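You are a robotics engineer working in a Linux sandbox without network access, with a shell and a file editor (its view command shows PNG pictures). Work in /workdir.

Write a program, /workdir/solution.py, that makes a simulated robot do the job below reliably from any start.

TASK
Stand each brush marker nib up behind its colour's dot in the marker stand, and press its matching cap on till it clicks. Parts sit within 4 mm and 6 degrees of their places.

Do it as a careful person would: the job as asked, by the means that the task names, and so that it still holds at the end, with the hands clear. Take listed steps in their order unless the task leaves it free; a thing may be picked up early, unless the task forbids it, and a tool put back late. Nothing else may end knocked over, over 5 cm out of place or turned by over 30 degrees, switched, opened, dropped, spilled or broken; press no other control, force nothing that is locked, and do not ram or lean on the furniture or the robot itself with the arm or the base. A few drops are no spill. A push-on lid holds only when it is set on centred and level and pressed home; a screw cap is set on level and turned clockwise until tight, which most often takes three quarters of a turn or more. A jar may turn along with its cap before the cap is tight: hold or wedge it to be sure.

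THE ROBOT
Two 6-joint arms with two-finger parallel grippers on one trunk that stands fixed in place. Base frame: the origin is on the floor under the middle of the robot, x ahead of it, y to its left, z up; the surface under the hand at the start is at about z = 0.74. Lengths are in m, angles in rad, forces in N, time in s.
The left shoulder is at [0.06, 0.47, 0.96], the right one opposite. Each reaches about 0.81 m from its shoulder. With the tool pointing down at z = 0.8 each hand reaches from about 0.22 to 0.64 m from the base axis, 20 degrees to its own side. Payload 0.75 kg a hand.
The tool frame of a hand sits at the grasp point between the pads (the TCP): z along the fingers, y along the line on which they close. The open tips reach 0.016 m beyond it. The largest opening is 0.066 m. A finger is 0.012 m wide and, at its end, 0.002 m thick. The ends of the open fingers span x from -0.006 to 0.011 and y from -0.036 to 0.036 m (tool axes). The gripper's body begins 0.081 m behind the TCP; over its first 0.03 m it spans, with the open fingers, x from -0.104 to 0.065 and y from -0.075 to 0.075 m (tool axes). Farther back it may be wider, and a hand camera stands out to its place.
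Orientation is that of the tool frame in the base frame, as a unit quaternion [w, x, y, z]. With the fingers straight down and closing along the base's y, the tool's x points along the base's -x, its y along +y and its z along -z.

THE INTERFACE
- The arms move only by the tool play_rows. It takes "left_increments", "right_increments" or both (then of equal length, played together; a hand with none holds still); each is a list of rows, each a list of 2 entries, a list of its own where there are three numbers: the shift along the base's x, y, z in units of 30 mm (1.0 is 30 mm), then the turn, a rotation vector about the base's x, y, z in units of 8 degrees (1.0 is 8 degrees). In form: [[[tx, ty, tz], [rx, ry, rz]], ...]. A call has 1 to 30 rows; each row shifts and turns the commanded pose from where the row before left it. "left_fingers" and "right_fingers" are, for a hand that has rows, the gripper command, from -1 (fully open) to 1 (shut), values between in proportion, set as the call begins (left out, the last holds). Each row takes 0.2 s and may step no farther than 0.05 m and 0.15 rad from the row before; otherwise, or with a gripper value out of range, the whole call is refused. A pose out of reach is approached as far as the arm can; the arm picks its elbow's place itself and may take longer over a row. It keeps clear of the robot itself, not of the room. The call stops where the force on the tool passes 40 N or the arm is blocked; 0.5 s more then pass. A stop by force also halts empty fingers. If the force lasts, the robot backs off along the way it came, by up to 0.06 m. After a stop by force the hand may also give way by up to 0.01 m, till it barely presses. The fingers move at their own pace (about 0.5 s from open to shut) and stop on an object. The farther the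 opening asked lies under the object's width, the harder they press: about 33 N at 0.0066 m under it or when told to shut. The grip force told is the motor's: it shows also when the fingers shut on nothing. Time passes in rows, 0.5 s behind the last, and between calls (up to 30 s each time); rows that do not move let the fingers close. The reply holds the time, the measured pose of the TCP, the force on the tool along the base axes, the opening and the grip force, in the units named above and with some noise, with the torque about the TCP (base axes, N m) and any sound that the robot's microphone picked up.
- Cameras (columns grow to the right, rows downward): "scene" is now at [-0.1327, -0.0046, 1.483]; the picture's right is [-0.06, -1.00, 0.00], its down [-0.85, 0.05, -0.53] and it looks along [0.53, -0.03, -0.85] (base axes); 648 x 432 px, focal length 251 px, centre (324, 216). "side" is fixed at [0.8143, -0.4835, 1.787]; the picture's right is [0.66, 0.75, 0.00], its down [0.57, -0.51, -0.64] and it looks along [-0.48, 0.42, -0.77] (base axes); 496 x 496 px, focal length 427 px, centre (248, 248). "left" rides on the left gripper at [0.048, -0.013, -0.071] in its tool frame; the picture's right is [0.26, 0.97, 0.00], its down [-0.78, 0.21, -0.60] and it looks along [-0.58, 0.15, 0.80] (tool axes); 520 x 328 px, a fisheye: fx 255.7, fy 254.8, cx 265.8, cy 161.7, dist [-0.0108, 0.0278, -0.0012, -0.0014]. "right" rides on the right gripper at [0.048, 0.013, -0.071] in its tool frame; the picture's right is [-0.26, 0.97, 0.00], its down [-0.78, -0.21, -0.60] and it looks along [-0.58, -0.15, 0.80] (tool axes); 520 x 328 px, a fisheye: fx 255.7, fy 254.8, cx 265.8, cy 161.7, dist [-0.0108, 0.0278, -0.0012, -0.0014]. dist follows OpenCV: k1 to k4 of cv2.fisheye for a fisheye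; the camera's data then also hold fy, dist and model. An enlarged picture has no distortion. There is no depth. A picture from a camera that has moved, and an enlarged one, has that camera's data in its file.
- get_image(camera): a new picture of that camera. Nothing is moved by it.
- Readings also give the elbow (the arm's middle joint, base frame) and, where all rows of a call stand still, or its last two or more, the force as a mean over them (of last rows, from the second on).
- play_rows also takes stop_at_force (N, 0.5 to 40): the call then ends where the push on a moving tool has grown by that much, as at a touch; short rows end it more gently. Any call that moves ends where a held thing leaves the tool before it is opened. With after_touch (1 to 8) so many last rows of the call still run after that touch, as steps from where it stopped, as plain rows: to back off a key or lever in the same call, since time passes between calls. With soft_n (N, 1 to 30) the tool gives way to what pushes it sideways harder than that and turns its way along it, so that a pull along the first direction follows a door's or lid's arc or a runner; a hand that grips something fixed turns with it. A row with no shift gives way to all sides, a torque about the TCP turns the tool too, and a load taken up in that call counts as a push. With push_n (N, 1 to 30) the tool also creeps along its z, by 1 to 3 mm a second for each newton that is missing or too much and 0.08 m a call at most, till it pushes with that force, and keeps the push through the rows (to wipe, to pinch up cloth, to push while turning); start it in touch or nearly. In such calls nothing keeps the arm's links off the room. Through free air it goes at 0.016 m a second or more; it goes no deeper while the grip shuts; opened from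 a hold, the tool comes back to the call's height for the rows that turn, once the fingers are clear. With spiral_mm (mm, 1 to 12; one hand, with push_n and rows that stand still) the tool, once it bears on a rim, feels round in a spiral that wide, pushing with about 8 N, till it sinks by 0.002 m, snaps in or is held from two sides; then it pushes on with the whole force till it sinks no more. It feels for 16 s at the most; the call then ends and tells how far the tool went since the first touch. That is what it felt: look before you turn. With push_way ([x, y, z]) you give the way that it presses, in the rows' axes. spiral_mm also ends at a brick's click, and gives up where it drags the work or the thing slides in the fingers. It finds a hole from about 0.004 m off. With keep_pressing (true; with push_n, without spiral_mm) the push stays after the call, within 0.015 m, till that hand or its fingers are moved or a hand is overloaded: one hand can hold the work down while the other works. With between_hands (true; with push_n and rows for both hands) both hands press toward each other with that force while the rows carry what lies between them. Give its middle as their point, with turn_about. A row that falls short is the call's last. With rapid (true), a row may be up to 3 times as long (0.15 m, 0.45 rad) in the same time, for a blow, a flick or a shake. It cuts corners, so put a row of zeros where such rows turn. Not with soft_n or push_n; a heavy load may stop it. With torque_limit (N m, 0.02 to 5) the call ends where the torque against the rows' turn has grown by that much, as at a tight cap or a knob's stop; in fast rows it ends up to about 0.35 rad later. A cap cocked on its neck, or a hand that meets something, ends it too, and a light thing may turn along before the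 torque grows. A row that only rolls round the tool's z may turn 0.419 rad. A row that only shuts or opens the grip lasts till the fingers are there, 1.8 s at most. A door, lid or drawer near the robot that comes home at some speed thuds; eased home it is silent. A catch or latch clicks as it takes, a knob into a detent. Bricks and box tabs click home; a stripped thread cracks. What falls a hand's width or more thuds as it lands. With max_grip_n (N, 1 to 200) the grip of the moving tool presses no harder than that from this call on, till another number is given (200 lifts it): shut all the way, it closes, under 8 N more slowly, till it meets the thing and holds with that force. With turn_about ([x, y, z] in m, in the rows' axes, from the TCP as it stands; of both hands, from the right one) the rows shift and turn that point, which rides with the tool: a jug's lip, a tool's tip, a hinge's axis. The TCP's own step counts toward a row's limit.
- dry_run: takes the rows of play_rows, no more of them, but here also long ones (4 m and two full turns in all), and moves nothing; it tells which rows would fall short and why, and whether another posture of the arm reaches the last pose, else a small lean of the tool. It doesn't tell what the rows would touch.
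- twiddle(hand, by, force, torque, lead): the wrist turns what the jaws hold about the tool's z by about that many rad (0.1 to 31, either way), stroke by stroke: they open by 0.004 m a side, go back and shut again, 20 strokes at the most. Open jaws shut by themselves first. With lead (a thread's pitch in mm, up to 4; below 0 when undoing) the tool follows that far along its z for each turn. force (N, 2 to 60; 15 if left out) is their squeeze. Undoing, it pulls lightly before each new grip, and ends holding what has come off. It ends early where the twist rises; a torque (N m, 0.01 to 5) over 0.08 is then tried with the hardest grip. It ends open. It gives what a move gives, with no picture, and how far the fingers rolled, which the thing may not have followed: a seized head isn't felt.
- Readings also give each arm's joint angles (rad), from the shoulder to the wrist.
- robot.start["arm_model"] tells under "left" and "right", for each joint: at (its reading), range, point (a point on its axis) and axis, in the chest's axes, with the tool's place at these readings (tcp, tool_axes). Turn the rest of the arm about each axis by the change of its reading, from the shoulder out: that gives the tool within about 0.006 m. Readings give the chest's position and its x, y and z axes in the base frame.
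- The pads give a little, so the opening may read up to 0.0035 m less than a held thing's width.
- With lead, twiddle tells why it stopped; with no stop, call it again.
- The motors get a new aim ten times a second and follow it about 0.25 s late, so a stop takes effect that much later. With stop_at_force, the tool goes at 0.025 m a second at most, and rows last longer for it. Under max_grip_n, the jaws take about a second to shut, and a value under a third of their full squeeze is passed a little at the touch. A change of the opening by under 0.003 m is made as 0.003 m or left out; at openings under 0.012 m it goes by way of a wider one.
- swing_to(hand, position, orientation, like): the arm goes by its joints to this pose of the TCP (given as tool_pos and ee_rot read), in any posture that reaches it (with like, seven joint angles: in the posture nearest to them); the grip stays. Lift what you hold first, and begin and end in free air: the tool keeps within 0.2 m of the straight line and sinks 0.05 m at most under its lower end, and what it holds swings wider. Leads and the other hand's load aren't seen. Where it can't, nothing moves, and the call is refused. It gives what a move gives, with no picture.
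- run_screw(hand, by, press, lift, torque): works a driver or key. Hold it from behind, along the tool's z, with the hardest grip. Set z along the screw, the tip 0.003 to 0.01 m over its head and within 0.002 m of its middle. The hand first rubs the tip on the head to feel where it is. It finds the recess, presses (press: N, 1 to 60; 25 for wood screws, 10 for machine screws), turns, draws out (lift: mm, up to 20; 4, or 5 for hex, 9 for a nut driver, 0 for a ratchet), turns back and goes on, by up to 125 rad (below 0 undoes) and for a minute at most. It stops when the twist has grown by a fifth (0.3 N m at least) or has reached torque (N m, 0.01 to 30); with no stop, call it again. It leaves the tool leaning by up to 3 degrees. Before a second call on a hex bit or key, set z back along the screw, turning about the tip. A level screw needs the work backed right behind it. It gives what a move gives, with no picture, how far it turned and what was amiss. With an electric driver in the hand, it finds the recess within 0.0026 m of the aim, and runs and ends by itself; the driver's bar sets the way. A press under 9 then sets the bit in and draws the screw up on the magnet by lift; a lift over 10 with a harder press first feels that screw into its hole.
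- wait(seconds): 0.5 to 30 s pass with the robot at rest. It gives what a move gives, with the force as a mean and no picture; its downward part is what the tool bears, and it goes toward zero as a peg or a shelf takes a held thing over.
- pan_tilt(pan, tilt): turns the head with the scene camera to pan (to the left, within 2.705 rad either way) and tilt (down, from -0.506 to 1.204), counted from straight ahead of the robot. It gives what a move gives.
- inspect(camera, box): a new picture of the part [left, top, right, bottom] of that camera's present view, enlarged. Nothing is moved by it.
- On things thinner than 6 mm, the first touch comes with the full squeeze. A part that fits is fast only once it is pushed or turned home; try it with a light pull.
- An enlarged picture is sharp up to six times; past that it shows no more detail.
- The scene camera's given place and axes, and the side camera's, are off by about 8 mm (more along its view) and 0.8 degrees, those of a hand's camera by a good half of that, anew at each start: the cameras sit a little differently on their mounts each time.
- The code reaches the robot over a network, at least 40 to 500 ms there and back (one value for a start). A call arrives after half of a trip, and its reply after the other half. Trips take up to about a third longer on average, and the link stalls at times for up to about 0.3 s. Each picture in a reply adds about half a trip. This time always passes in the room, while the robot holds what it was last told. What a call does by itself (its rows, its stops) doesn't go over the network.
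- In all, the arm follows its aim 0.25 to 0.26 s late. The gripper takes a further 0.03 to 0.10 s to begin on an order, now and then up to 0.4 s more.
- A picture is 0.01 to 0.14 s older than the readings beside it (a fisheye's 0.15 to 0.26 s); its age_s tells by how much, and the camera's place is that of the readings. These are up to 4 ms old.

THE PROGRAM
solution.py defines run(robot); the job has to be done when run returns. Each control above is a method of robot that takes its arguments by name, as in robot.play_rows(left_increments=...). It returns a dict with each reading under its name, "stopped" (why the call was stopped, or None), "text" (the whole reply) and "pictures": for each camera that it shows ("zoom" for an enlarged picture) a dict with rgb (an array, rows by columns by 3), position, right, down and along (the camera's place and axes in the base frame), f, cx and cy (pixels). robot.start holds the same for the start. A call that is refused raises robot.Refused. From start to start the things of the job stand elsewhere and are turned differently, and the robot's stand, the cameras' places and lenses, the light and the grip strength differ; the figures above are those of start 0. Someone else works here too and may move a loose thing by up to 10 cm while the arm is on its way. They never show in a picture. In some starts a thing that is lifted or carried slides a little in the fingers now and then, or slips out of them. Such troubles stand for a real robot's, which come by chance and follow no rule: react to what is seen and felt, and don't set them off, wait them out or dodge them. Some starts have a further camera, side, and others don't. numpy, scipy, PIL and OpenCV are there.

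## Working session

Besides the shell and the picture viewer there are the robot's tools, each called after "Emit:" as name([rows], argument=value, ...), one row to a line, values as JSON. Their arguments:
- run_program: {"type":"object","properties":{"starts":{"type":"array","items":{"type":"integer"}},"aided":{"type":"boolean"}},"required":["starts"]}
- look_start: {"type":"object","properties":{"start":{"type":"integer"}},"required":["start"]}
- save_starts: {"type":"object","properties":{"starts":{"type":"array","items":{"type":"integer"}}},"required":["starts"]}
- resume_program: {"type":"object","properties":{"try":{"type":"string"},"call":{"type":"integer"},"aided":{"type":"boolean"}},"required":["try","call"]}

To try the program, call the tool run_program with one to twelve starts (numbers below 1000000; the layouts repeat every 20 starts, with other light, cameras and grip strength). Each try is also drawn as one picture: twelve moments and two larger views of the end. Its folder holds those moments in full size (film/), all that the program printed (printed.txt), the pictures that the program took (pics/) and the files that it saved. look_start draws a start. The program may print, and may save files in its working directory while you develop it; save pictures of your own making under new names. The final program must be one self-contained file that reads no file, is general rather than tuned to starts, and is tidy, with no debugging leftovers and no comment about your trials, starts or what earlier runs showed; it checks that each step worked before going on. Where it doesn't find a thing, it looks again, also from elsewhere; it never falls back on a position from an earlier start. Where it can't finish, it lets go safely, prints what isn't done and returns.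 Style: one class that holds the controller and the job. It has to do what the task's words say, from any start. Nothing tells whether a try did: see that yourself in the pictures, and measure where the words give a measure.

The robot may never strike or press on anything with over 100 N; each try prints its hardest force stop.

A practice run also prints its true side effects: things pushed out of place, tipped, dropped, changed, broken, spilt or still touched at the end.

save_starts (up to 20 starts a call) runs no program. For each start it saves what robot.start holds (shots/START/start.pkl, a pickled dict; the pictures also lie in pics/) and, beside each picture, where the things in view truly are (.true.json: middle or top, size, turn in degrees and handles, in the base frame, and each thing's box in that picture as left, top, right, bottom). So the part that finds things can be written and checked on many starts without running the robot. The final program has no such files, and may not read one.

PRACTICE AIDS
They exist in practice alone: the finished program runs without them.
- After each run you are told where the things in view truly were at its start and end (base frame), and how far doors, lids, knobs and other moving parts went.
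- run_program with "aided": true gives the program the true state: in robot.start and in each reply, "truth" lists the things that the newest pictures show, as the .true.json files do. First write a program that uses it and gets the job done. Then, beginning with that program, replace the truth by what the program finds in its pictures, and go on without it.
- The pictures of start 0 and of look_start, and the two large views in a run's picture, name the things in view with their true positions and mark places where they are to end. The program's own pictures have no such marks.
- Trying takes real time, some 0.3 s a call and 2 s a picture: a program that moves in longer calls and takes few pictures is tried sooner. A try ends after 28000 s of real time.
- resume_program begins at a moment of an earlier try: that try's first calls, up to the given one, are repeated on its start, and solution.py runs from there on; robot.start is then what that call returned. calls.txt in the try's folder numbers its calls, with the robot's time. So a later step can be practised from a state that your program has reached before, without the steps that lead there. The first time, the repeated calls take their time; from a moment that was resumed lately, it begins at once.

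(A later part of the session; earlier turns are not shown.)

```bash
cd /workdir; cat dev/p/50_find.py dev/p/60_plan.py
```

```text
    # ------------------------------------------------------------ finding things

    def without_doubles(self, view, thing):
        """The view with all else of the thing's colour blanked, and what stands in front of the thing."""
        parts = [placed(self.stand, DOTS[thing.colour] + lathe(16, (0, 0.01)))]
        for other in self.things:
            if other.name == thing.name or other.frame is None:
                continue
            if other.colour == thing.colour:
                shown = other.shape.parts[:1] if thing.state in ('perched', 'home') else other.shape.parts
                parts += [placed(other.frame, part) for part in shown]
            elif other.state == 'home' and thing.frame is not None and (
                    (middle_of(other) - middle_of(thing))[:2] @ (origin(view.frame) - middle_of(thing))[:2] > 0):
                parts.append(placed(other.frame, other.shape.parts[0]))
        return blanked(view, parts)

    def measure(self, thing, priors, views):
        """The best fit of the thing to the views, starting from each of the guesses."""
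        views = [self.without_doubles(view, thing) for view in views if view]
        if not views:
            raise RuntimeError('it is out of sight')
        return max((fit_thing(thing.shape, thing.colour, prior, views, self.random, thing.state == 'held')
                    for prior in priors), key=merit)

    def follow_stand(self):
        """Follow the stand, with all that is in it, if it has been moved; gives how far it went."""
        for name, margin in product(self.cameras, (0.02, 0.15)):
            view = self.look(name, placed(self.stand, CORNERS), margin)
            dots = view and spot_stand(view, self.stand[2, 3])
            fit = dots and fit_stand(view, guess(dots.frame, dots.frame, (0.01, 0.01, 0), (0, 0, 0.1)), dots)
            if fit:
                break
        else:
            raise RuntimeError('the stand is not to be seen')
        distance = stand_shift(self.stand, fit.frame)
        if name == 'scene' or distance > 0.008:
            for thing in self.things:
                if thing.state in ('perched', 'home'):
                    thing.frame = fit.frame @ inv(self.stand) @ thing.frame
            self.stand = fit.frame
        if distance > 0.02:
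            self.order = self.choose_order()
        return distance

    def views_at_stand(self, points):
        """Views of these points, each lined up with the stand where enough of that shows."""
        around = np.concatenate([points, [points[0] * [1, 1, 0] + self.stand[2, 3] * Z]])
        views = [view for view in (self.look(name, around, 0.05) for name in self.cameras) if view]
        for view in views:
            fit = fit_stand(view, guess(self.stand, view.frame, 0.0015, 0.003))
            if fit:
                view.frame, view.slack = self.stand @ inv(fit.frame) @ view.frame, 0.0005
        return views

    def spot(self, thing, views):
        """The resting pose that best fits any patch of the thing's colour, or None; off the mat it must fit well."""
        fits = []
        for view in filter(None, views):
            view = self.without_doubles(view, thing)
            options = [[prior for prior in resting_guesses(thing.shape, partial(self.resting_place, origin(view.frame), place))
                        if self.beyond_mat(origin(prior.pivot)) < 0.15 and self.card_room(origin(prior.pivot)) > -0.02]
                       for place in patches(view, thing.colour, self.floor)]
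            fits += [fit_thing(thing.shape, thing.colour, prior, [view], self.random)
                     for priors in islice(filter(None, options), 4) for prior in priors]
        fits = [fit for fit in fits if merit(fit) > (0.9 if self.beyond_mat(origin(fit.frame)) < 0 else 1.4)]
        return max(fits, key=merit).frame if fits else None

    def take_stock(self):
        """Bring the places of all loose things up to date."""
        length, width = self.mat_size + 0.1
        views = [self.look('scene', placed(self.mat, grid([-length, length], [-0.08 * side, width * side], [0])))
                 for side in SIDE.values()]
        for thing in self.things:
            if thing.state == 'loose' and (thing.frame is None or likeness(
                    thing.shape, thing.colour, views, middle_of(thing))(thing.frame[None]).max() < 0.6):
                thing.frame = self.spot(thing, views)

    def hunt(self, thing):
        """Search with the hands' cameras behind the stand and all over the mat, first where the thing was lost."""
        beside = placed(self.stand, grid([-0.12, 0.12], [0.07, -0.07], [-STAND[2]]))
        around = placed(self.mat, grid([-0.9, 0.6], [-0.9, -0.3, 0.3, 0.9], [0]) * np.r_[self.mat_size, 0])
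        for target in sorted([*beside, *around], key=lambda place: norm(place - thing.lost_at)):
            hand = nearer_hand(target)
            q = self.vantages(hand, target, (0.22, 0.35), (0.7, 1.5))
            q = q[self.clearance(hand, q) > 0.04]
            if len(q):
                self.travel(hand, q[np.argmin(self.tool(hand, q)[:, 2, 2])])
                thing.frame = self.spot(thing, [self.look(hand, target, 0.2)])
                self.park(hand)
            if thing.frame is not None:
                return
        raise RuntimeError('it is nowhere to be seen')

    def close_views(self, thing):
        """Views of a thing from the nearer hand, each from a new side; of a cap, they show an end."""
        hand = nearer_hand(middle_of(thing))
        used = [unit(origin(self.eye('scene')) - middle_of(thing))]
        for _ in range(4):
            middle = middle_of(thing)
            q = self.vantages(hand, middle, (0.14, 0.28), (0.55, 1.3), 4000)
            q = q[self.clearance(hand, q) > 0.03]
            if not len(q):
                return
            sights = placed(self.tool(hand, q), origin(self.arms[hand].mount)) - middle
            distance, sights = norm(sights, axis=1), unit(sights)
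            facing = sights @ axis_of(thing.frame) * (thing.shape is CAP)
            ends = middle + np.outer(np.sign(facing), axis_of(thing.frame)) * CAP.length / 2
            hidden = self.room(ends + np.multiply.outer(np.arange(1, 12) * 0.008, sights), [thing.name]).min(0) < 0.007
            best = np.argmin(0.06 * norm(q - self.joints(hand), axis=1) + distance - 2 * abs(facing).clip(0, 0.75)
                             + 2 * hidden + 0.5 * (sights @ np.transpose(used)).max(1).clip(0.5))
            self.travel(hand, q[best])
            used.append(sights[best])
            yield from filter(None, [self.look(hand, [middle, middle + 0.06 * used[0]], 0.015 + 0.6 * thing.shape.length)])

    def right_way_round(self, thing, view):
        """How strongly a view bears out that the thing's upper end is the one taken for it; 1 is enough."""
        fit = self.measure(thing, [across_sight(view, thing)], [view])
        if thing.shape is MARKER:
            view = self.without_doubles(view, thing)
            return 10 * (nib_seen(view, thing.colour, fit.frame) - nib_seen(view, thing.colour, end_for_end(MARKER, fit.frame)))
        sight = origin(view.frame) - middle_of(thing)
        facing = unit(sight) @ axis_of(thing.frame)
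        if fit.shares[0] < 0.4 or abs(facing) < 0.45 or norm(sight) > 0.4:
            return 0
        return 12 * facing * (0.3 - unevenness(view, fit.frame, CAP.length * (facing > 0)))

    def examine(self, thing):
        """Find out just how a loose thing rests, and which end is which."""
        shape, eye, middle = thing.shape, origin(self.eye('scene')), middle_of(thing)
        views = [self.look('scene', middle, 0.09)]
        fit = flat = self.measure(thing, resting_guesses(shape, partial(self.resting_place, eye, middle)), views)
        if merit(flat) > 1:
            thing.frame = flat.frame
        behind = np.linspace(*core(thing), 8) + np.outer(np.arange(8) * 0.01, unit(eye - middle))[:, None]
        plain = (merit(flat) > 1.2 and self.room(behind, [thing.name]).min() > 0.012
                 and np.ptp(self.level(core(thing))) == 0)
        evidence = self.right_way_round(thing, views[0]) * plain
        heights = [self.level(middle)] if plain else self.floor + np.linspace(0, STAND[2], 3)
        priors = [prior for height in heights for prior in resting_guesses(
            shape, lambda rise: at_height(eye, middle, height + rise), askew=True)]
        for view in self.close_views(thing) if abs(evidence) < 1 else ():
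            views.append(view)
            fit = self.measure(thing, priors, views)
            off_level = min(apart(shape, flat.frame, frame) for frame in (fit.frame, end_for_end(shape, fit.frame)))
            thing.frame = flat.frame if off_level < 0.005 and merit(flat) > 1 else fit.frame
            evidence = sum(self.right_way_round(thing, view) for view in views)
            if abs(evidence) >= 1 and (fit.shares > 0.4).sum() > 1:
                break
        if (fit.shares > 0.3).sum() < min(len(views), 2):
            thing.frame = None
            raise RuntimeError('it is no longer where it was')
        if evidence < 0:
            thing.frame = end_for_end(shape, thing.frame)

    def check_seat(self, thing):
        """Whether the thing is seen upright at its seat; its state is set to suit."""
        seat = self.seat(thing)
        shape, play, lean = (STANDING, 0.0007, 0.012) if thing.shape is MARKER else (CAP, 0.002, 0.03)
        seated = changed(thing, shape=shape, frame=seat, state='home')
        prior = guess(seat, seat @ slide(Z, 0.015), (play, play, 1.5 * play), (lean, lean, 0), 0.4)
        self.watch(thing, *SIDE)
        views = self.views_at_stand(core(seated))
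        fit = self.measure(seated, [prior], views)
        if (fit.shares > 0.25).sum() == 1:
            fit = self.measure(seated, [prior], [*views, *islice(self.close_views(seated), 2)])
            self.watch(thing, *SIDE)
        if (fit.shares > 0.25).sum() > 1 and norm(origin(fit.frame) - origin(seat)) < 0.006 and tilt(fit.frame) < 0.1:
            thing.frame, thing.state = fit.frame, 'home' if thing.shape is MARKER or thing.clicked else 'perched'
        else:
            thing.state = 'loose'
        return thing.state != 'loose'

    def check_hold(self, hand, shape=None):
        """Measure how the load sits in the fingers; gives how far that is from what was believed."""
        load, tool = self.arms[hand].load, self.tool(hand)
        load.frame = tool @ load.hold
        views = self.views_at_stand(core(load))
        pivot = pointing(placed(tool, 0.01 * Z), axis_of(load.frame), tool[:3, 1])
        seen = changed(load, shape=shape or load.shape)
        firm, slid = [self.measure(seen, [guess(load.frame, pivot, (0.0015, 0.003, slip), (turn, 0.02, 0), 0.4)], views)
                      for slip, turn in ((0.002, 0.03), (0.008, 0.2))]
        needed = 1.08 if (slid.shares > 0.2).sum() > 1 else 1.4
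        fit = slid if merit(slid) > needed * merit(firm) else firm
        if fit.shares.sum() < 0.4:
            raise RuntimeError('it is not to be seen in the fingers')
        change = apart(load.shape, load.frame, fit.frame)
        load.frame, load.hold = fit.frame, inv(tool) @ fit.frame
        return change

    # ------------------------------------------------------------ planning

    def seat(self, thing):
        """Where the thing belongs."""
        if thing.shape is MARKER:
            return self.stand @ pose(HOLES[thing.colour] - HOLE_DEPTH * Z)
        return pose(placed(self.markers[thing.colour].frame, MARKER.body * Z))

    def strain(self, hand, tools, ignore, gap=GAP):
        """How awkward it is to work at these tool poses, coming and going from behind or from above."""
        q = self.posture(hand, np.array([tools, tools @ slide(Z, -0.035), slide(Z, 0.035) @ tools]))
        slack = np.minimum(joint_room(q).min(0), 0.9 - abs(q - q[0]).max((0, -1)))
        room = np.full(slack.shape, -1.0)
        for part in np.array_split(np.flatnonzero(slack > 0), 1 + (slack > 0).sum() // 300):
            room[part] = self.clearance(hand, q[:, part], gap, ignore=ignore, alone=True).min(0)
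        return np.where(room > -0.006, 3 * np.exp(-room.clip(-0.01) / 0.005) + 2 * np.exp(-slack.clip(0) / 0.08), np.inf)

    def ways_to_grip(self, hand, thing, frames, ignore, level):
        """For each pose of the thing and each grip, the least cost and the tool's pose for it."""
        upright = abs(frames[:, 2, 2, None, None]) > 0.7
        sides = np.radians(np.arange(-176, 180, 8))
        tools, bite = gripping(frames[:, None, None], thing.shape.grips[:, None], sides, level)
        usable = (upright | (abs(sides) < 0.45)) & (bite > 0.001) & (tools[..., 2, 2] < 0.1)
        cost = np.full(bite.shape, np.inf)
        cost[usable] = self.strain(hand, tools[usable], ignore) + 8 * np.exp(-bite[usable] / 0.0012)
        return cost.min(-1), np.take_along_axis(tools, cost.argmin(-1)[..., None, None, None], 2)[:, :, 0]

    def ways_to_seat(self, hand, thing):
        """For each grip, the cost of bringing the thing home with it."""
        grips, own = thing.shape.grips, [thing.name, self.markers[thing.colour].name]
        cost = self.ways_to_grip(hand, thing, slide(Z, thing.shape.drop) @ self.seat(thing)[None], own, self.floor)[0]
        return cost + np.where(grips[:, 0] < 0, np.inf, 30 * (grips[0, 2] - grips[:, 2]))

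    def choose_order(self):
        """The card's order: four markers, their caps, then the rest. Where room is short, the far ones go first."""
        reach = [min(norm(origin(self.seat(marker)) - shoulder(hand)) for hand in SIDE) for marker in self.markers]
        orders = [sorted(self.things, key=key) for key in (
            lambda thing: (thing.colour // 4, thing.shape is CAP),
            lambda thing: (thing.colour // 4, thing.shape is CAP, -reach[thing.colour]),
            lambda thing: (thing.colour // 4, -reach[thing.colour]))]
        worst, known = np.full(len(orders), 1.5), [thing.frame for thing in self.things]
        for i, order in enumerate(orders):
            for thing in order:
                thing.frame = None
            for thing in order:
                thing.frame = self.seat(thing)
                worst[i] = max(worst[i], min(self.ways_to_seat(hand, thing).min() for hand in SIDE))
        for thing, frame in zip(self.things, known):
            thing.frame = frame
        return orders[worst.argmin()]

    def free_spots(self, thing):
        """Poses in which the thing could be put down on the mat, well clear of all else."""
        count = 1500
        places = placed(self.mat, self.random.uniform(-1, 1, (count, 3)) * np.r_[self.mat_size, 0])
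        places[:, 2] = self.floor
        frames = lying(thing.shape, places + thing.shape.rest * Z, self.random.uniform(-np.pi, np.pi, count))
        if thing.shape is CAP:
            frames[::2] = pose(places[::2])
        spine = placed(frames, np.outer(np.linspace(0, thing.shape.length, 8), Z))
        free = (abs(placed(inv(self.mat), spine)[..., :2]) < self.mat_size - 0.02).all((1, 2))
        sight = unit(origin(self.eye('scene')) - spine)
        for distance, need in ((0, 0.028), (0.03, 0.012), (0.06, 0.012), (0.1, 0.01), (0.14, 0.01)):
            free &= self.room(spine + distance * sight, [thing.name]).min(1) > need
        return frames[free][:110]

    def plan(self, thing):
        """The hand and the grip for a thing, and where to put it down if one grip can't bring it home."""
        grips, own = thing.shape.grips, [thing.name]
        take = {hand: self.ways_to_grip(hand, thing, thing.frame[None], own, self.level(middle_of(thing))) for hand in SIDE}
        give = {hand: self.ways_to_seat(hand, thing) for hand in SIDE}
        costs, spots = np.array([take[hand][0] + give[hand] for hand in SIDE]), [None]
        if costs.min() > min(take[hand][0].min() for hand in SIDE) + 3:
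            frames = self.free_spots(thing)
            there = {hand: self.ways_to_grip(hand, thing, frames, own, self.floor)[0] for hand in SIDE}
            onward = np.min([there[hand] + give[hand] for hand in SIDE], (0, 2))
            staged = np.array([take[hand][0] + there[hand] + onward[:, None] + 1.5 for hand in SIDE])
            costs, spots = np.concatenate([costs, staged], 1), [None, *frames]
        if not np.isfinite(costs.min()):
            raise RuntimeError('neither hand can get at it')
        which, spot, grip = np.unravel_index(costs.argmin(), costs.shape)
        hand = list(SIDE)[which]
        return Record(hand=hand, grip=grips[grip], tool=take[hand][1][0, grip], spot=spots[spot], cost=costs.min())

    def best_turn(self, hand, frames):
        """Of these poses for the load, turned any way about its axis, the one that suits the arm best."""
        load = self.arms[hand].load
        frames = (frames[:, None] @ spin(Z, np.radians(np.arange(0, 360, 4)))).reshape(-1, 4, 4)
        too_low = np.maximum(self.floor + 0.001 - placed(frames @ inv(load.hold), TIPS)[..., 2].min(-1), 0)
        frames = slide(Z, too_low) @ frames
        cost = self.strain(hand, frames @ inv(load.hold), [load.name, self.markers[load.colour].name]) + 300 * too_low
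        if not np.isfinite(cost).any():
            raise RuntimeError('it sits badly in the fingers')
        return frames[cost.argmin()]
```

```bash
cd /workdir; cat dev/p/70_act.py; cat dev/dbg.py dev/x5.py dev/mk.sh dev/sum.sh dev/ed.py
```

```text
    # ------------------------------------------------------------ handling things

    def park(self, hand):
        if abs(self.joints(hand) - self.rest_posture(hand)).max() > 0.08:
            self.travel(hand, self.rest_posture(hand), 0.03)
        if self.arms[hand].gap < WIDEST - 0.01:
            self.set_gap(hand, WIDEST)

    def watch(self, thing, *hands):
        """Park these hands with their cameras on the thing's seat."""
        self.focus = origin(self.seat(thing))
        for hand in hands:
            self.park(hand)

    def grips_something(self, hand):
        return 0.008 < self.arms[hand].gap < 0.018

    def pick(self, hand, thing, tool):
        arm = self.arms[hand]
        self.watch(thing, OTHER[hand])
        self.travel(hand, self.posture(hand, tool @ slide(Z, -0.035)), gap=GAP)
        self.glide(hand, tool @ slide(Z, -0.025))
        view = self.look(hand, core(thing), 0.02)
        fit = view and self.measure(thing, [across_sight(view, thing)], [view])
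        if not fit or fit.shares[0] < 0.2 or apart(thing.shape, thing.frame, fit.frame) > 0.009:
            thing.frame = None
            raise RuntimeError('it is no longer where it was')
        shift = pose((origin(fit.frame @ inv(thing.frame) @ tool) - origin(tool)) * [1, 1, 0])
        tool, thing.frame = shift @ tool, shift @ thing.frame
        self.settle(hand, tool @ slide(Z, -0.016), TIPS.mean(0), 0.0015)
        self.settle(hand, tool, TIPS.mean(0), (0.002, 0.002, 0.0012), free=False)
        self.set_gap(hand, 0, 6)
        if not self.grips_something(hand):
            raise RuntimeError('the fingers missed it')
        thing.state, thing.hold, arm.load = 'held', inv(self.tool(hand)) @ thing.frame, thing
        thing.clicked = False
        self.lift(hand)

    def back_off(self, hand, direction):
        """Glide this way by as much of a few centimetres as the arm can."""
        for distance in (0.036, 0.024, 0.012):
            goal = slide(direction, distance) @ self.tool(hand)
            if self.straight_way(hand, goal) is not None:
                return self.glide(hand, goal)

    def lift(self, hand):
        self.back_off(hand, Z)
        if not self.grips_something(hand):
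            raise RuntimeError('it slipped out')

    def let_go(self, hand):
        """Open the fingers, draw them back and take the arm out of the way."""
        arm = self.arms[hand]
        if arm.load:
            arm.load.frame = self.tool(hand) @ arm.load.hold if self.grips_something(hand) else None
            arm.load.state, arm.load.lost_at = 'loose', origin(self.tool(hand))
            arm.load = None
        if arm.gap < GAP - 0.003:
            self.set_gap(hand, GAP, 5)
        if self.clearance(hand, self.joints(hand)) < 0.025:
            self.back_off(hand, -axis_of(self.tool(hand)))
        self.park(hand)

    def put_down(self, hand, spots):
        load = self.arms[hand].load
        tool = self.best_turn(hand, spots) @ inv(load.hold)
        self.travel(hand, self.posture(hand, slide(Z, 0.03) @ tool))
        self.settle(hand, slide(Z, 0.008) @ tool, TIPS.mean(0), 0.003)
        self.settle(hand, tool, TIPS.mean(0), (0.004, 0.004, 0.0012), free=False)
        self.let_go(hand)

    def line_up(self, hand, height):
        """Bring the load upright to this height over its seat; gives the tool's pose at the seat."""
        load, tool, near = self.arms[hand].load, None, False
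        own = [load.name, self.markers[load.colour].name]
        for _ in range(8):
            if self.follow_stand() > 0.008 or tool is None:
                raised = slide(Z, load.shape.drop)
                tool, near = inv(raised) @ self.best_turn(hand, raised @ self.seat(load)[None]) @ inv(load.hold), False
                self.travel(hand, self.posture(hand, slide(Z, height + 0.022) @ tool))
                self.glide(hand, slide(Z, height + 0.012) @ tool)
                continue
            change = self.check_hold(hand)
            tool = pointing(origin(self.seat(load)), Z, load.frame[:3, 0]) @ inv(load.hold)
            if near and change < 0.003:
                return tool
            near = change < 0.012 and np.isfinite(self.strain(hand, (raised @ tool)[None], own)[0])
            if near:
                self.settle(hand, slide(Z, height) @ tool, origin(load.hold), (0.0012, 0.0012, 0.002))
            else:
                tool = None
        raise RuntimeError('it could not be lined up')

    def lower(self, hand, tool, heights):
        """Ease the load down through these heights over its seat; gives the height that it got to."""
        foot = origin(self.arms[hand].load.hold)
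        for height in heights:
            self.glide(hand, slide(Z, height) @ tool, 0.012, free=False)
        return (placed(self.tool(hand), foot) - placed(tool, foot))[2]

    def thread(self, hand, entry):
        """With light tries, get the load in past this height over its seat; gives the tool's pose at the seat."""
        for _ in range(3):
            tool = self.line_up(hand, entry + 0.003)
            for _ in range(3):
                if self.lower(hand, tool, (entry - 0.004, entry - 0.011)) < entry - 0.004:
                    return tool
                self.glide(hand, slide(Z, entry + 0.008) @ tool)
                self.settle(hand, slide(Z, entry + 0.003) @ tool, origin(self.arms[hand].load.hold), (0.001, 0.001, 0.002))
            self.lift(hand)
        raise RuntimeError('it does not go in')

    def check_engaged(self, hand):
        """Make sure, before letting go, that the load is still in line with its seat."""
        load = self.arms[hand].load
        self.check_hold(hand, STANDING if load.shape is MARKER else CAP)
        if norm((origin(load.frame) - origin(self.seat(load)))[:2]) > 0.007 or tilt(load.frame) > 0.25:
            raise RuntimeError('it has missed its seat')

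    def press(self, hand, point, height, most):
        """Push a point of the tool straight down, harder and harder, till a click comes or it sinks too far."""
        rest = inverse(hand, self.arms[hand].aim)
        yielding = jacobian(hand, self.joints(hand), pose(point))[2] / JOINT_STIFFNESS
        for force in range(3, most + 1, 3):
            if self.current.clicked or placed(self.tool(hand), point)[2] < height - 0.006:
                break
            self.follow(hand, [rest - force * yielding], 0.004, 0.05)
        self.follow(hand, [lifted(hand, self.joints(hand))], 0.008, 0.05)

    def stand_marker(self, hand):
        marker = self.arms[hand].load
        self.lower(hand, self.thread(hand, HOLE_DEPTH), [MARKER.drop - 0.002])
        self.check_engaged(hand)
        self.let_go(hand)
        if not self.check_seat(marker):
            raise RuntimeError('it does not stand in its hole')

    def put_cap_on(self, hand):
        cap = self.arms[hand].load
        self.lower(hand, self.thread(hand, MARKER.length - MARKER.body), (0.008, 0.001))
        self.press(hand, origin(cap.hold), self.seat(cap)[2, 3], 27)
        if not cap.clicked:
            self.check_engaged(hand)
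        self.let_go(hand)
        if not self.check_seat(cap):
            raise RuntimeError('it does not sit on its marker')

    def push_cap_home(self, cap):
        """Press on a cap that sits on its marker with the tips of the shut fingers."""
        lean, roll, side = np.radians(grid(range(25, 90, 10), [0, 180], range(0, 360, 10))).T
        tips = np.outer(0.002 - 0.004 * np.cos(roll), X) + 0.015 * Z
        top = placed(cap.frame, CAP.length * Z)
        tools = pose(top) @ spin(Z, side) @ spin(Y, -np.pi / 2 - lean) @ spin(Z, roll) @ pose(-tips)
        costs = np.array([self.strain(hand, tools, [cap.name, self.markers[cap.colour].name], 0) + np.cos(lean) for hand in SIDE])
        if not np.isfinite(costs.min()):
            raise RuntimeError('neither hand can get at it')
        which, best = np.unravel_index(costs.argmin(), costs.shape)
        hand, tool, tip = list(SIDE)[which], tools[best], tips[best]
        self.set_gap(hand, 0)
        self.travel(hand, self.posture(hand, slide(Z, 0.03) @ tool))
        self.settle(hand, slide(Z, 0.005) @ tool, tip, (0.0008, 0.0008, 0.0015))
        self.glide(hand, tool, 0.012, free=False)
        self.press(hand, tip, top[2], 36)
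        self.glide(hand, slide(Z, 0.03) @ tool)
        self.park(hand)
        if not (self.check_seat(cap) and cap.clicked):
            raise RuntimeError('it did not click')

    # ------------------------------------------------------------ the job

    def advance(self, thing):
        """Bring a thing one step nearer to being home."""
        self.current = thing
        thing.tries += 1
        self.follow_stand()
        if thing.tries > 1 and self.check_seat(thing):
            if thing.state == 'perched':
                self.push_cap_home(thing)
            return
        self.take_stock()
        if thing.frame is None:
            self.hunt(thing)
        self.examine(thing)
        plan = self.plan(thing)
        self.pick(plan.hand, thing, plan.tool)
        if plan.spot is not None:
            self.put_down(plan.hand, plan.spot[None])
        elif thing.shape is MARKER:
            self.stand_marker(plan.hand)
        else:
            self.put_cap_on(plan.hand)

    def lay_aside(self, hand):
        self.lift(hand)
        self.put_down(hand, self.free_spots(self.arms[hand].load))

    def recover(self):
        """After a setback, put down what is still held and take both arms out of the way."""
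        for hand, arm in self.arms.items():
            if arm.load:
                self.set_gap(hand, 0)
                if self.grips_something(hand):
                    self.attempt(arm.load.name, self.lay_aside, hand)
            self.let_go(hand)

    def attempt(self, name, step, *arguments, times=1):
        """Whether the step went through; each setback is printed."""
        for _ in range(times):
            try:
                step(*arguments)
                return True
            except (RuntimeError, ValueError, cv2.error, self.robot.Refused) as setback:
                print(f'{name}: {setback}')
        return False

    def next_thing(self):
        """The next in order; a thing that has taken six tries waits till the others have had theirs."""
        waiting = [thing for thing in self.order if thing.state != 'home' and thing.tries < 18
                   and (thing.shape is MARKER or self.markers[thing.colour].state == 'home')]
        return min(waiting, key=lambda thing: thing.tries // 6, default=None)

    def review(self):
        """Look whether all that was brought home is still there."""
        self.follow_stand()
        for marker, cap in zip(self.markers, self.caps):
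            if cap.state == 'home' and not self.check_seat(cap):
                self.check_seat(marker)

    def work(self):
        if self.attempt('getting ready', self.get_ready, times=5):
            for _ in range(2):
                for thing in iter(self.next_thing, None):
                    if not self.attempt(thing.name, self.advance, thing):
                        self.attempt('clearing the arms', self.recover, times=3)
                self.attempt('the last look', self.review, times=2)
                if not self.next_thing():
                    break
        undone = [thing.name for thing in self.things if thing.state != 'home']
        print('Not done: ' + ', '.join(undone) if undone else 'All markers stand behind their dots, caps clicked on.')


import pickle,time,os,traceback
from PIL import Image
np.set_printoptions(precision=1,suppress=True,linewidth=220)
MAXFAIL=12
LOG=open('log.txt','w')
def say(*a): __builtins__['print'](*a,file=LOG,flush=True) if isinstance(__builtins__,dict) else __builtins__.print(*a,file=LOG,flush=True)
def print(*a): say('PRINT',*a)
def pack(v): return v and Record(jpg=cv2.imencode('.jpg',np.uint8(v.rgb.round().clip(0,255)),[1,96,cv2.IMWRITE_JPEG_SAMPLING_FACTOR,cv2.IMWRITE_JPEG_SAMPLING_FACTOR_444])[1],frame=v.frame,slack=v.slack,focal=v.focal,centre=v.centre)
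MIS=[]; _adj=adjust
def adjust(*a):
    r=_adj(*a); MIS.append(round(r[2],2)); return r
class Spy:
    def __init__(s,r): s.r=r; s.start=r.start; s.Refused=r.Refused; s.n=0; s.truth={}
    def __getattr__(s,k):
        def f(**a):
            s.n+=1; o=getattr(s.r,k)(**a); s.truth.update({t['name']:t for t in o.get('truth') or []}); return o
        return f
class Dbg(Job):
    n=0
    def __init__(s,r): super().__init__(Spy(r))
    def t(s): return '%.0f/%d'%(s.reading['time'],s.robot.n)
    def true(s,name):
        tr=s.robot.truth; t=tr.get(name.replace(' marker',' brush marker').replace(' cap',' marker cap'))
        if 'marker stand' in tr and not hasattr(s,'off'): s.off=origin(s.stand)-tr['marker stand']['centre']-[0,0,.022]
        return t and hasattr(s,'off') and Record(c=t['centre']+s.off,tilt=t['tilt'],z=np.array(t['foot_top_z'])+s.off[2])
    def calibrate(s):
        super().calibrate(); s.true('x'); say(s.t(),'CAL',MIS[-1],'stand',origin(s.stand)*1e3,'yaw %.0f'%np.degrees(np.arctan2(s.stand[1,0],s.stand[0,0])))
    def measure(s,thing,priors,views):
        f=super().measure(thing,priors,views); prior=priors[0]; s.n+=1; tr=s.true(thing.name); os.makedirs('m',exist_ok=True)
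        who=traceback.extract_stack(limit=2)[0].name
        pickle.dump(Record(name=thing.name,who=who,colour=thing.colour,state=thing.state,priors=priors,fit=f,true=tr,views=[pack(s.without_doubles(v,thing)) for v in views if v]),open('m/%03d.pkl'%s.n,'wb'))
        say(s.t(),' m%d'%s.n,who,thing.name,*(['d',twist_of(inv(prior.pivot)@f.frame@inv(prior.frame)@prior.pivot)[:3]*1e3 if who!='check_hold' else (origin(f.frame)-origin(prior.frame))*1e3,'turn %.1f'%np.degrees(norm(np.cross(axis_of(f.frame),axis_of(prior.frame))))] if len(priors)<3 else []),'tilt %.1f'%np.degrees(np.arccos(min(1,f.frame[2,2]))),'like',np.int32(f.likeness*100),'sh',np.int32(f.shares*100),*(['err',min([placed(g,thing.shape.length/2*Z)-tr.c for g in (f.frame,end_for_end(thing.shape,f.frame))],key=norm)*1e3,tr.tilt] if tr else []))
        return f
    def right_way_round(s,thing,view):
        e=super().right_way_round(thing,view); say('    evidence %.1f'%e); return e
    def snap(s,tag):
        os.makedirs('s',exist_ok=True); pickle.dump({k:v for k,v in vars(s).items() if k not in('robot',)}|{'reading':{k:v for k,v in s.reading.items() if k!='pictures'},'cameras':{k:Record(**{**vars(c),'picture':{**c.picture,'rgb':np.zeros(c.picture['rgb'].shape[:2]+(0,))}}) for k,c in s.cameras.items()}},open('s/%04d_%s.pkl'%(s.robot.n,tag),'wb'))
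    def advance(s,thing):
        say(s.t(),'ADV',thing.name,thing.state); super().advance(thing); say(s.t(),'  ->',thing.name,thing.state)
    def plan(s,thing):
        s.snap('plan'); t=time.process_time(); p=super().plan(thing)
        say(s.t(),'PLAN',thing.name,p.hand,'lean %.0f cam %s s %.0f cost %.1f'%(np.degrees(p.grip[0]),'below' if p.grip[1] else 'above',p.grip[2]*1e3,p.cost),'at',middle_of(thing)*100,'' if p.spot is None else 'via %s up %.0f'%(origin(p.spot)*100,p.spot[2,2]),'cpu %.1f'%(time.process_time()-t)); return p
    def follow_stand(s):
        d=super().follow_stand()
        if d>.0015: say(s.t(),' stand moved %.1f'%(d*1e3))
        return d
    def settle(s,hand,*a,**k):
        t=s.reading['time']; m=super().settle(hand,*a,**k); say(s.t(),' settle',m*1e3,'%.0fs'%(s.reading['time']-t)); return m
    def travel(s,hand,goal,*a,**k):
        super().travel(hand,goal,*a,**k); d=steps_between(forward(hand,goal),forward(hand,s.joints(hand)))
        if norm(d[:3])>.014 or norm(d[3:])>.06: say(s.t(),' TRAVEL off',hand,d*1e3)
    def play(s,hand,aims,gap=None,**o):
        try: super().play(hand,aims,gap,**o)
        finally:
            r=s.reading; extra={k:v for k,v in r.items() if not k.startswith(('left','right','chest','head')) and k not in('time','text','truth','pictures','stops so far') and not k.startswith('stopped in') and v}
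            if extra: say(s.t(),'  !',extra)
            w=[f.name for f in traceback.extract_stack(limit=5)]; load=s.arms[hand].load
            for tag in ('lower','press','lift'):
                if tag in w: s.st(hand,'  '+tag+(' %s'%((placed(s.tool(hand),origin(load.hold))-origin(s.seat(load)))*1e3) if load and tag!='lift' else ' %s'%(origin(s.tool(hand))*1e3)),load and load.name or '')
    def st(s,hand,tag,name):
        r=s.reading; tr=s.true(name); say(s.t(),tag,'F',r[hand+'_force'],'gap',r[hand+'_finger_gap'],r[hand+'_finger_force'],*(['true',tr.c*1e3,tr.tilt,'in hand',placed(inv(s.tool(hand)),tr.c)*1e3] if tr else []))
    def attempt(s,name,step,*a,**k):
        def f():
            try: step(*a)
            except Exception as e: say(s.t(),'FAIL',name,e,[x.name for x in traceback.extract_tb(e.__traceback__)][2:]); s.snap('fail'); s.fails=getattr(s,'fails',0)+1; assert s.fails<MAXFAIL; raise
        return super().attempt(name,f,**k)
def run(robot):
    j=Dbg(robot); t=time.time()
    try: j.work()
    except Exception: say(traceback.format_exc())
    say(j.t(),'END',[(t.name,t.state) for t in j.things if t.state!='home'],'real %.0f cpu %.0f'%(time.time()-t,time.process_time()))
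#!/bin/bash
cd /workdir; cat dev/p/*.py "$@" > solution.py; python3 -m py_compile solution.py && wc -l solution.py
#!/bin/bash
for d in /workdir/runs/$1*; do echo "== $(basename $d)  snaps $(grep -c snap $d/log.txt) staged $(grep -c ' via ' $d/log.txt)"; grep -E "FAIL|END|DROP|  ! .*stopped|CAL|Error|cost ([7-9]|[1-9][0-9])\.|moved ([4-9]|[1-9][0-9]+)\." $d/log.txt | grep -v " dropped \[" | sed "s/'advance', 'advance', //; s/ (the readings are from after the stop)//; s/; the commanded pose is now the measured one//; s/'//g" | cut -c1-${2:-150} | awk '{k=$0; sub(/^[^ ]+ /,"",k); if(k==p){n++} else {if(n)print "    (+" n " more)"; n=0; print} p=k}'; done
import glob
def sub(a,b,files=None):
    hits=[f for f in (files or sorted(glob.glob('/workdir/dev/p/*.py'))) if a in open(f).read()]
    assert len(hits)==1 and open(hits[0]).read().count(a)==1,(a,hits)
    s=open(hits[0]).read(); open(hits[0],'w').write(s.replace(a,b))
def cut(a,z,b):
    """replace from a up to (not including) z"""
    hits=[f for f in sorted(glob.glob('/workdir/dev/p/*.py')) if a in open(f).read()]
    assert len(hits)==1,(a,hits)
    s=open(hits[0]).read(); assert s.count(a)==1; i=s.index(a); k=s.index(z,i+1) if z else len(s); open(hits[0],'w').write(s[:i]+b+s[k:])
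```

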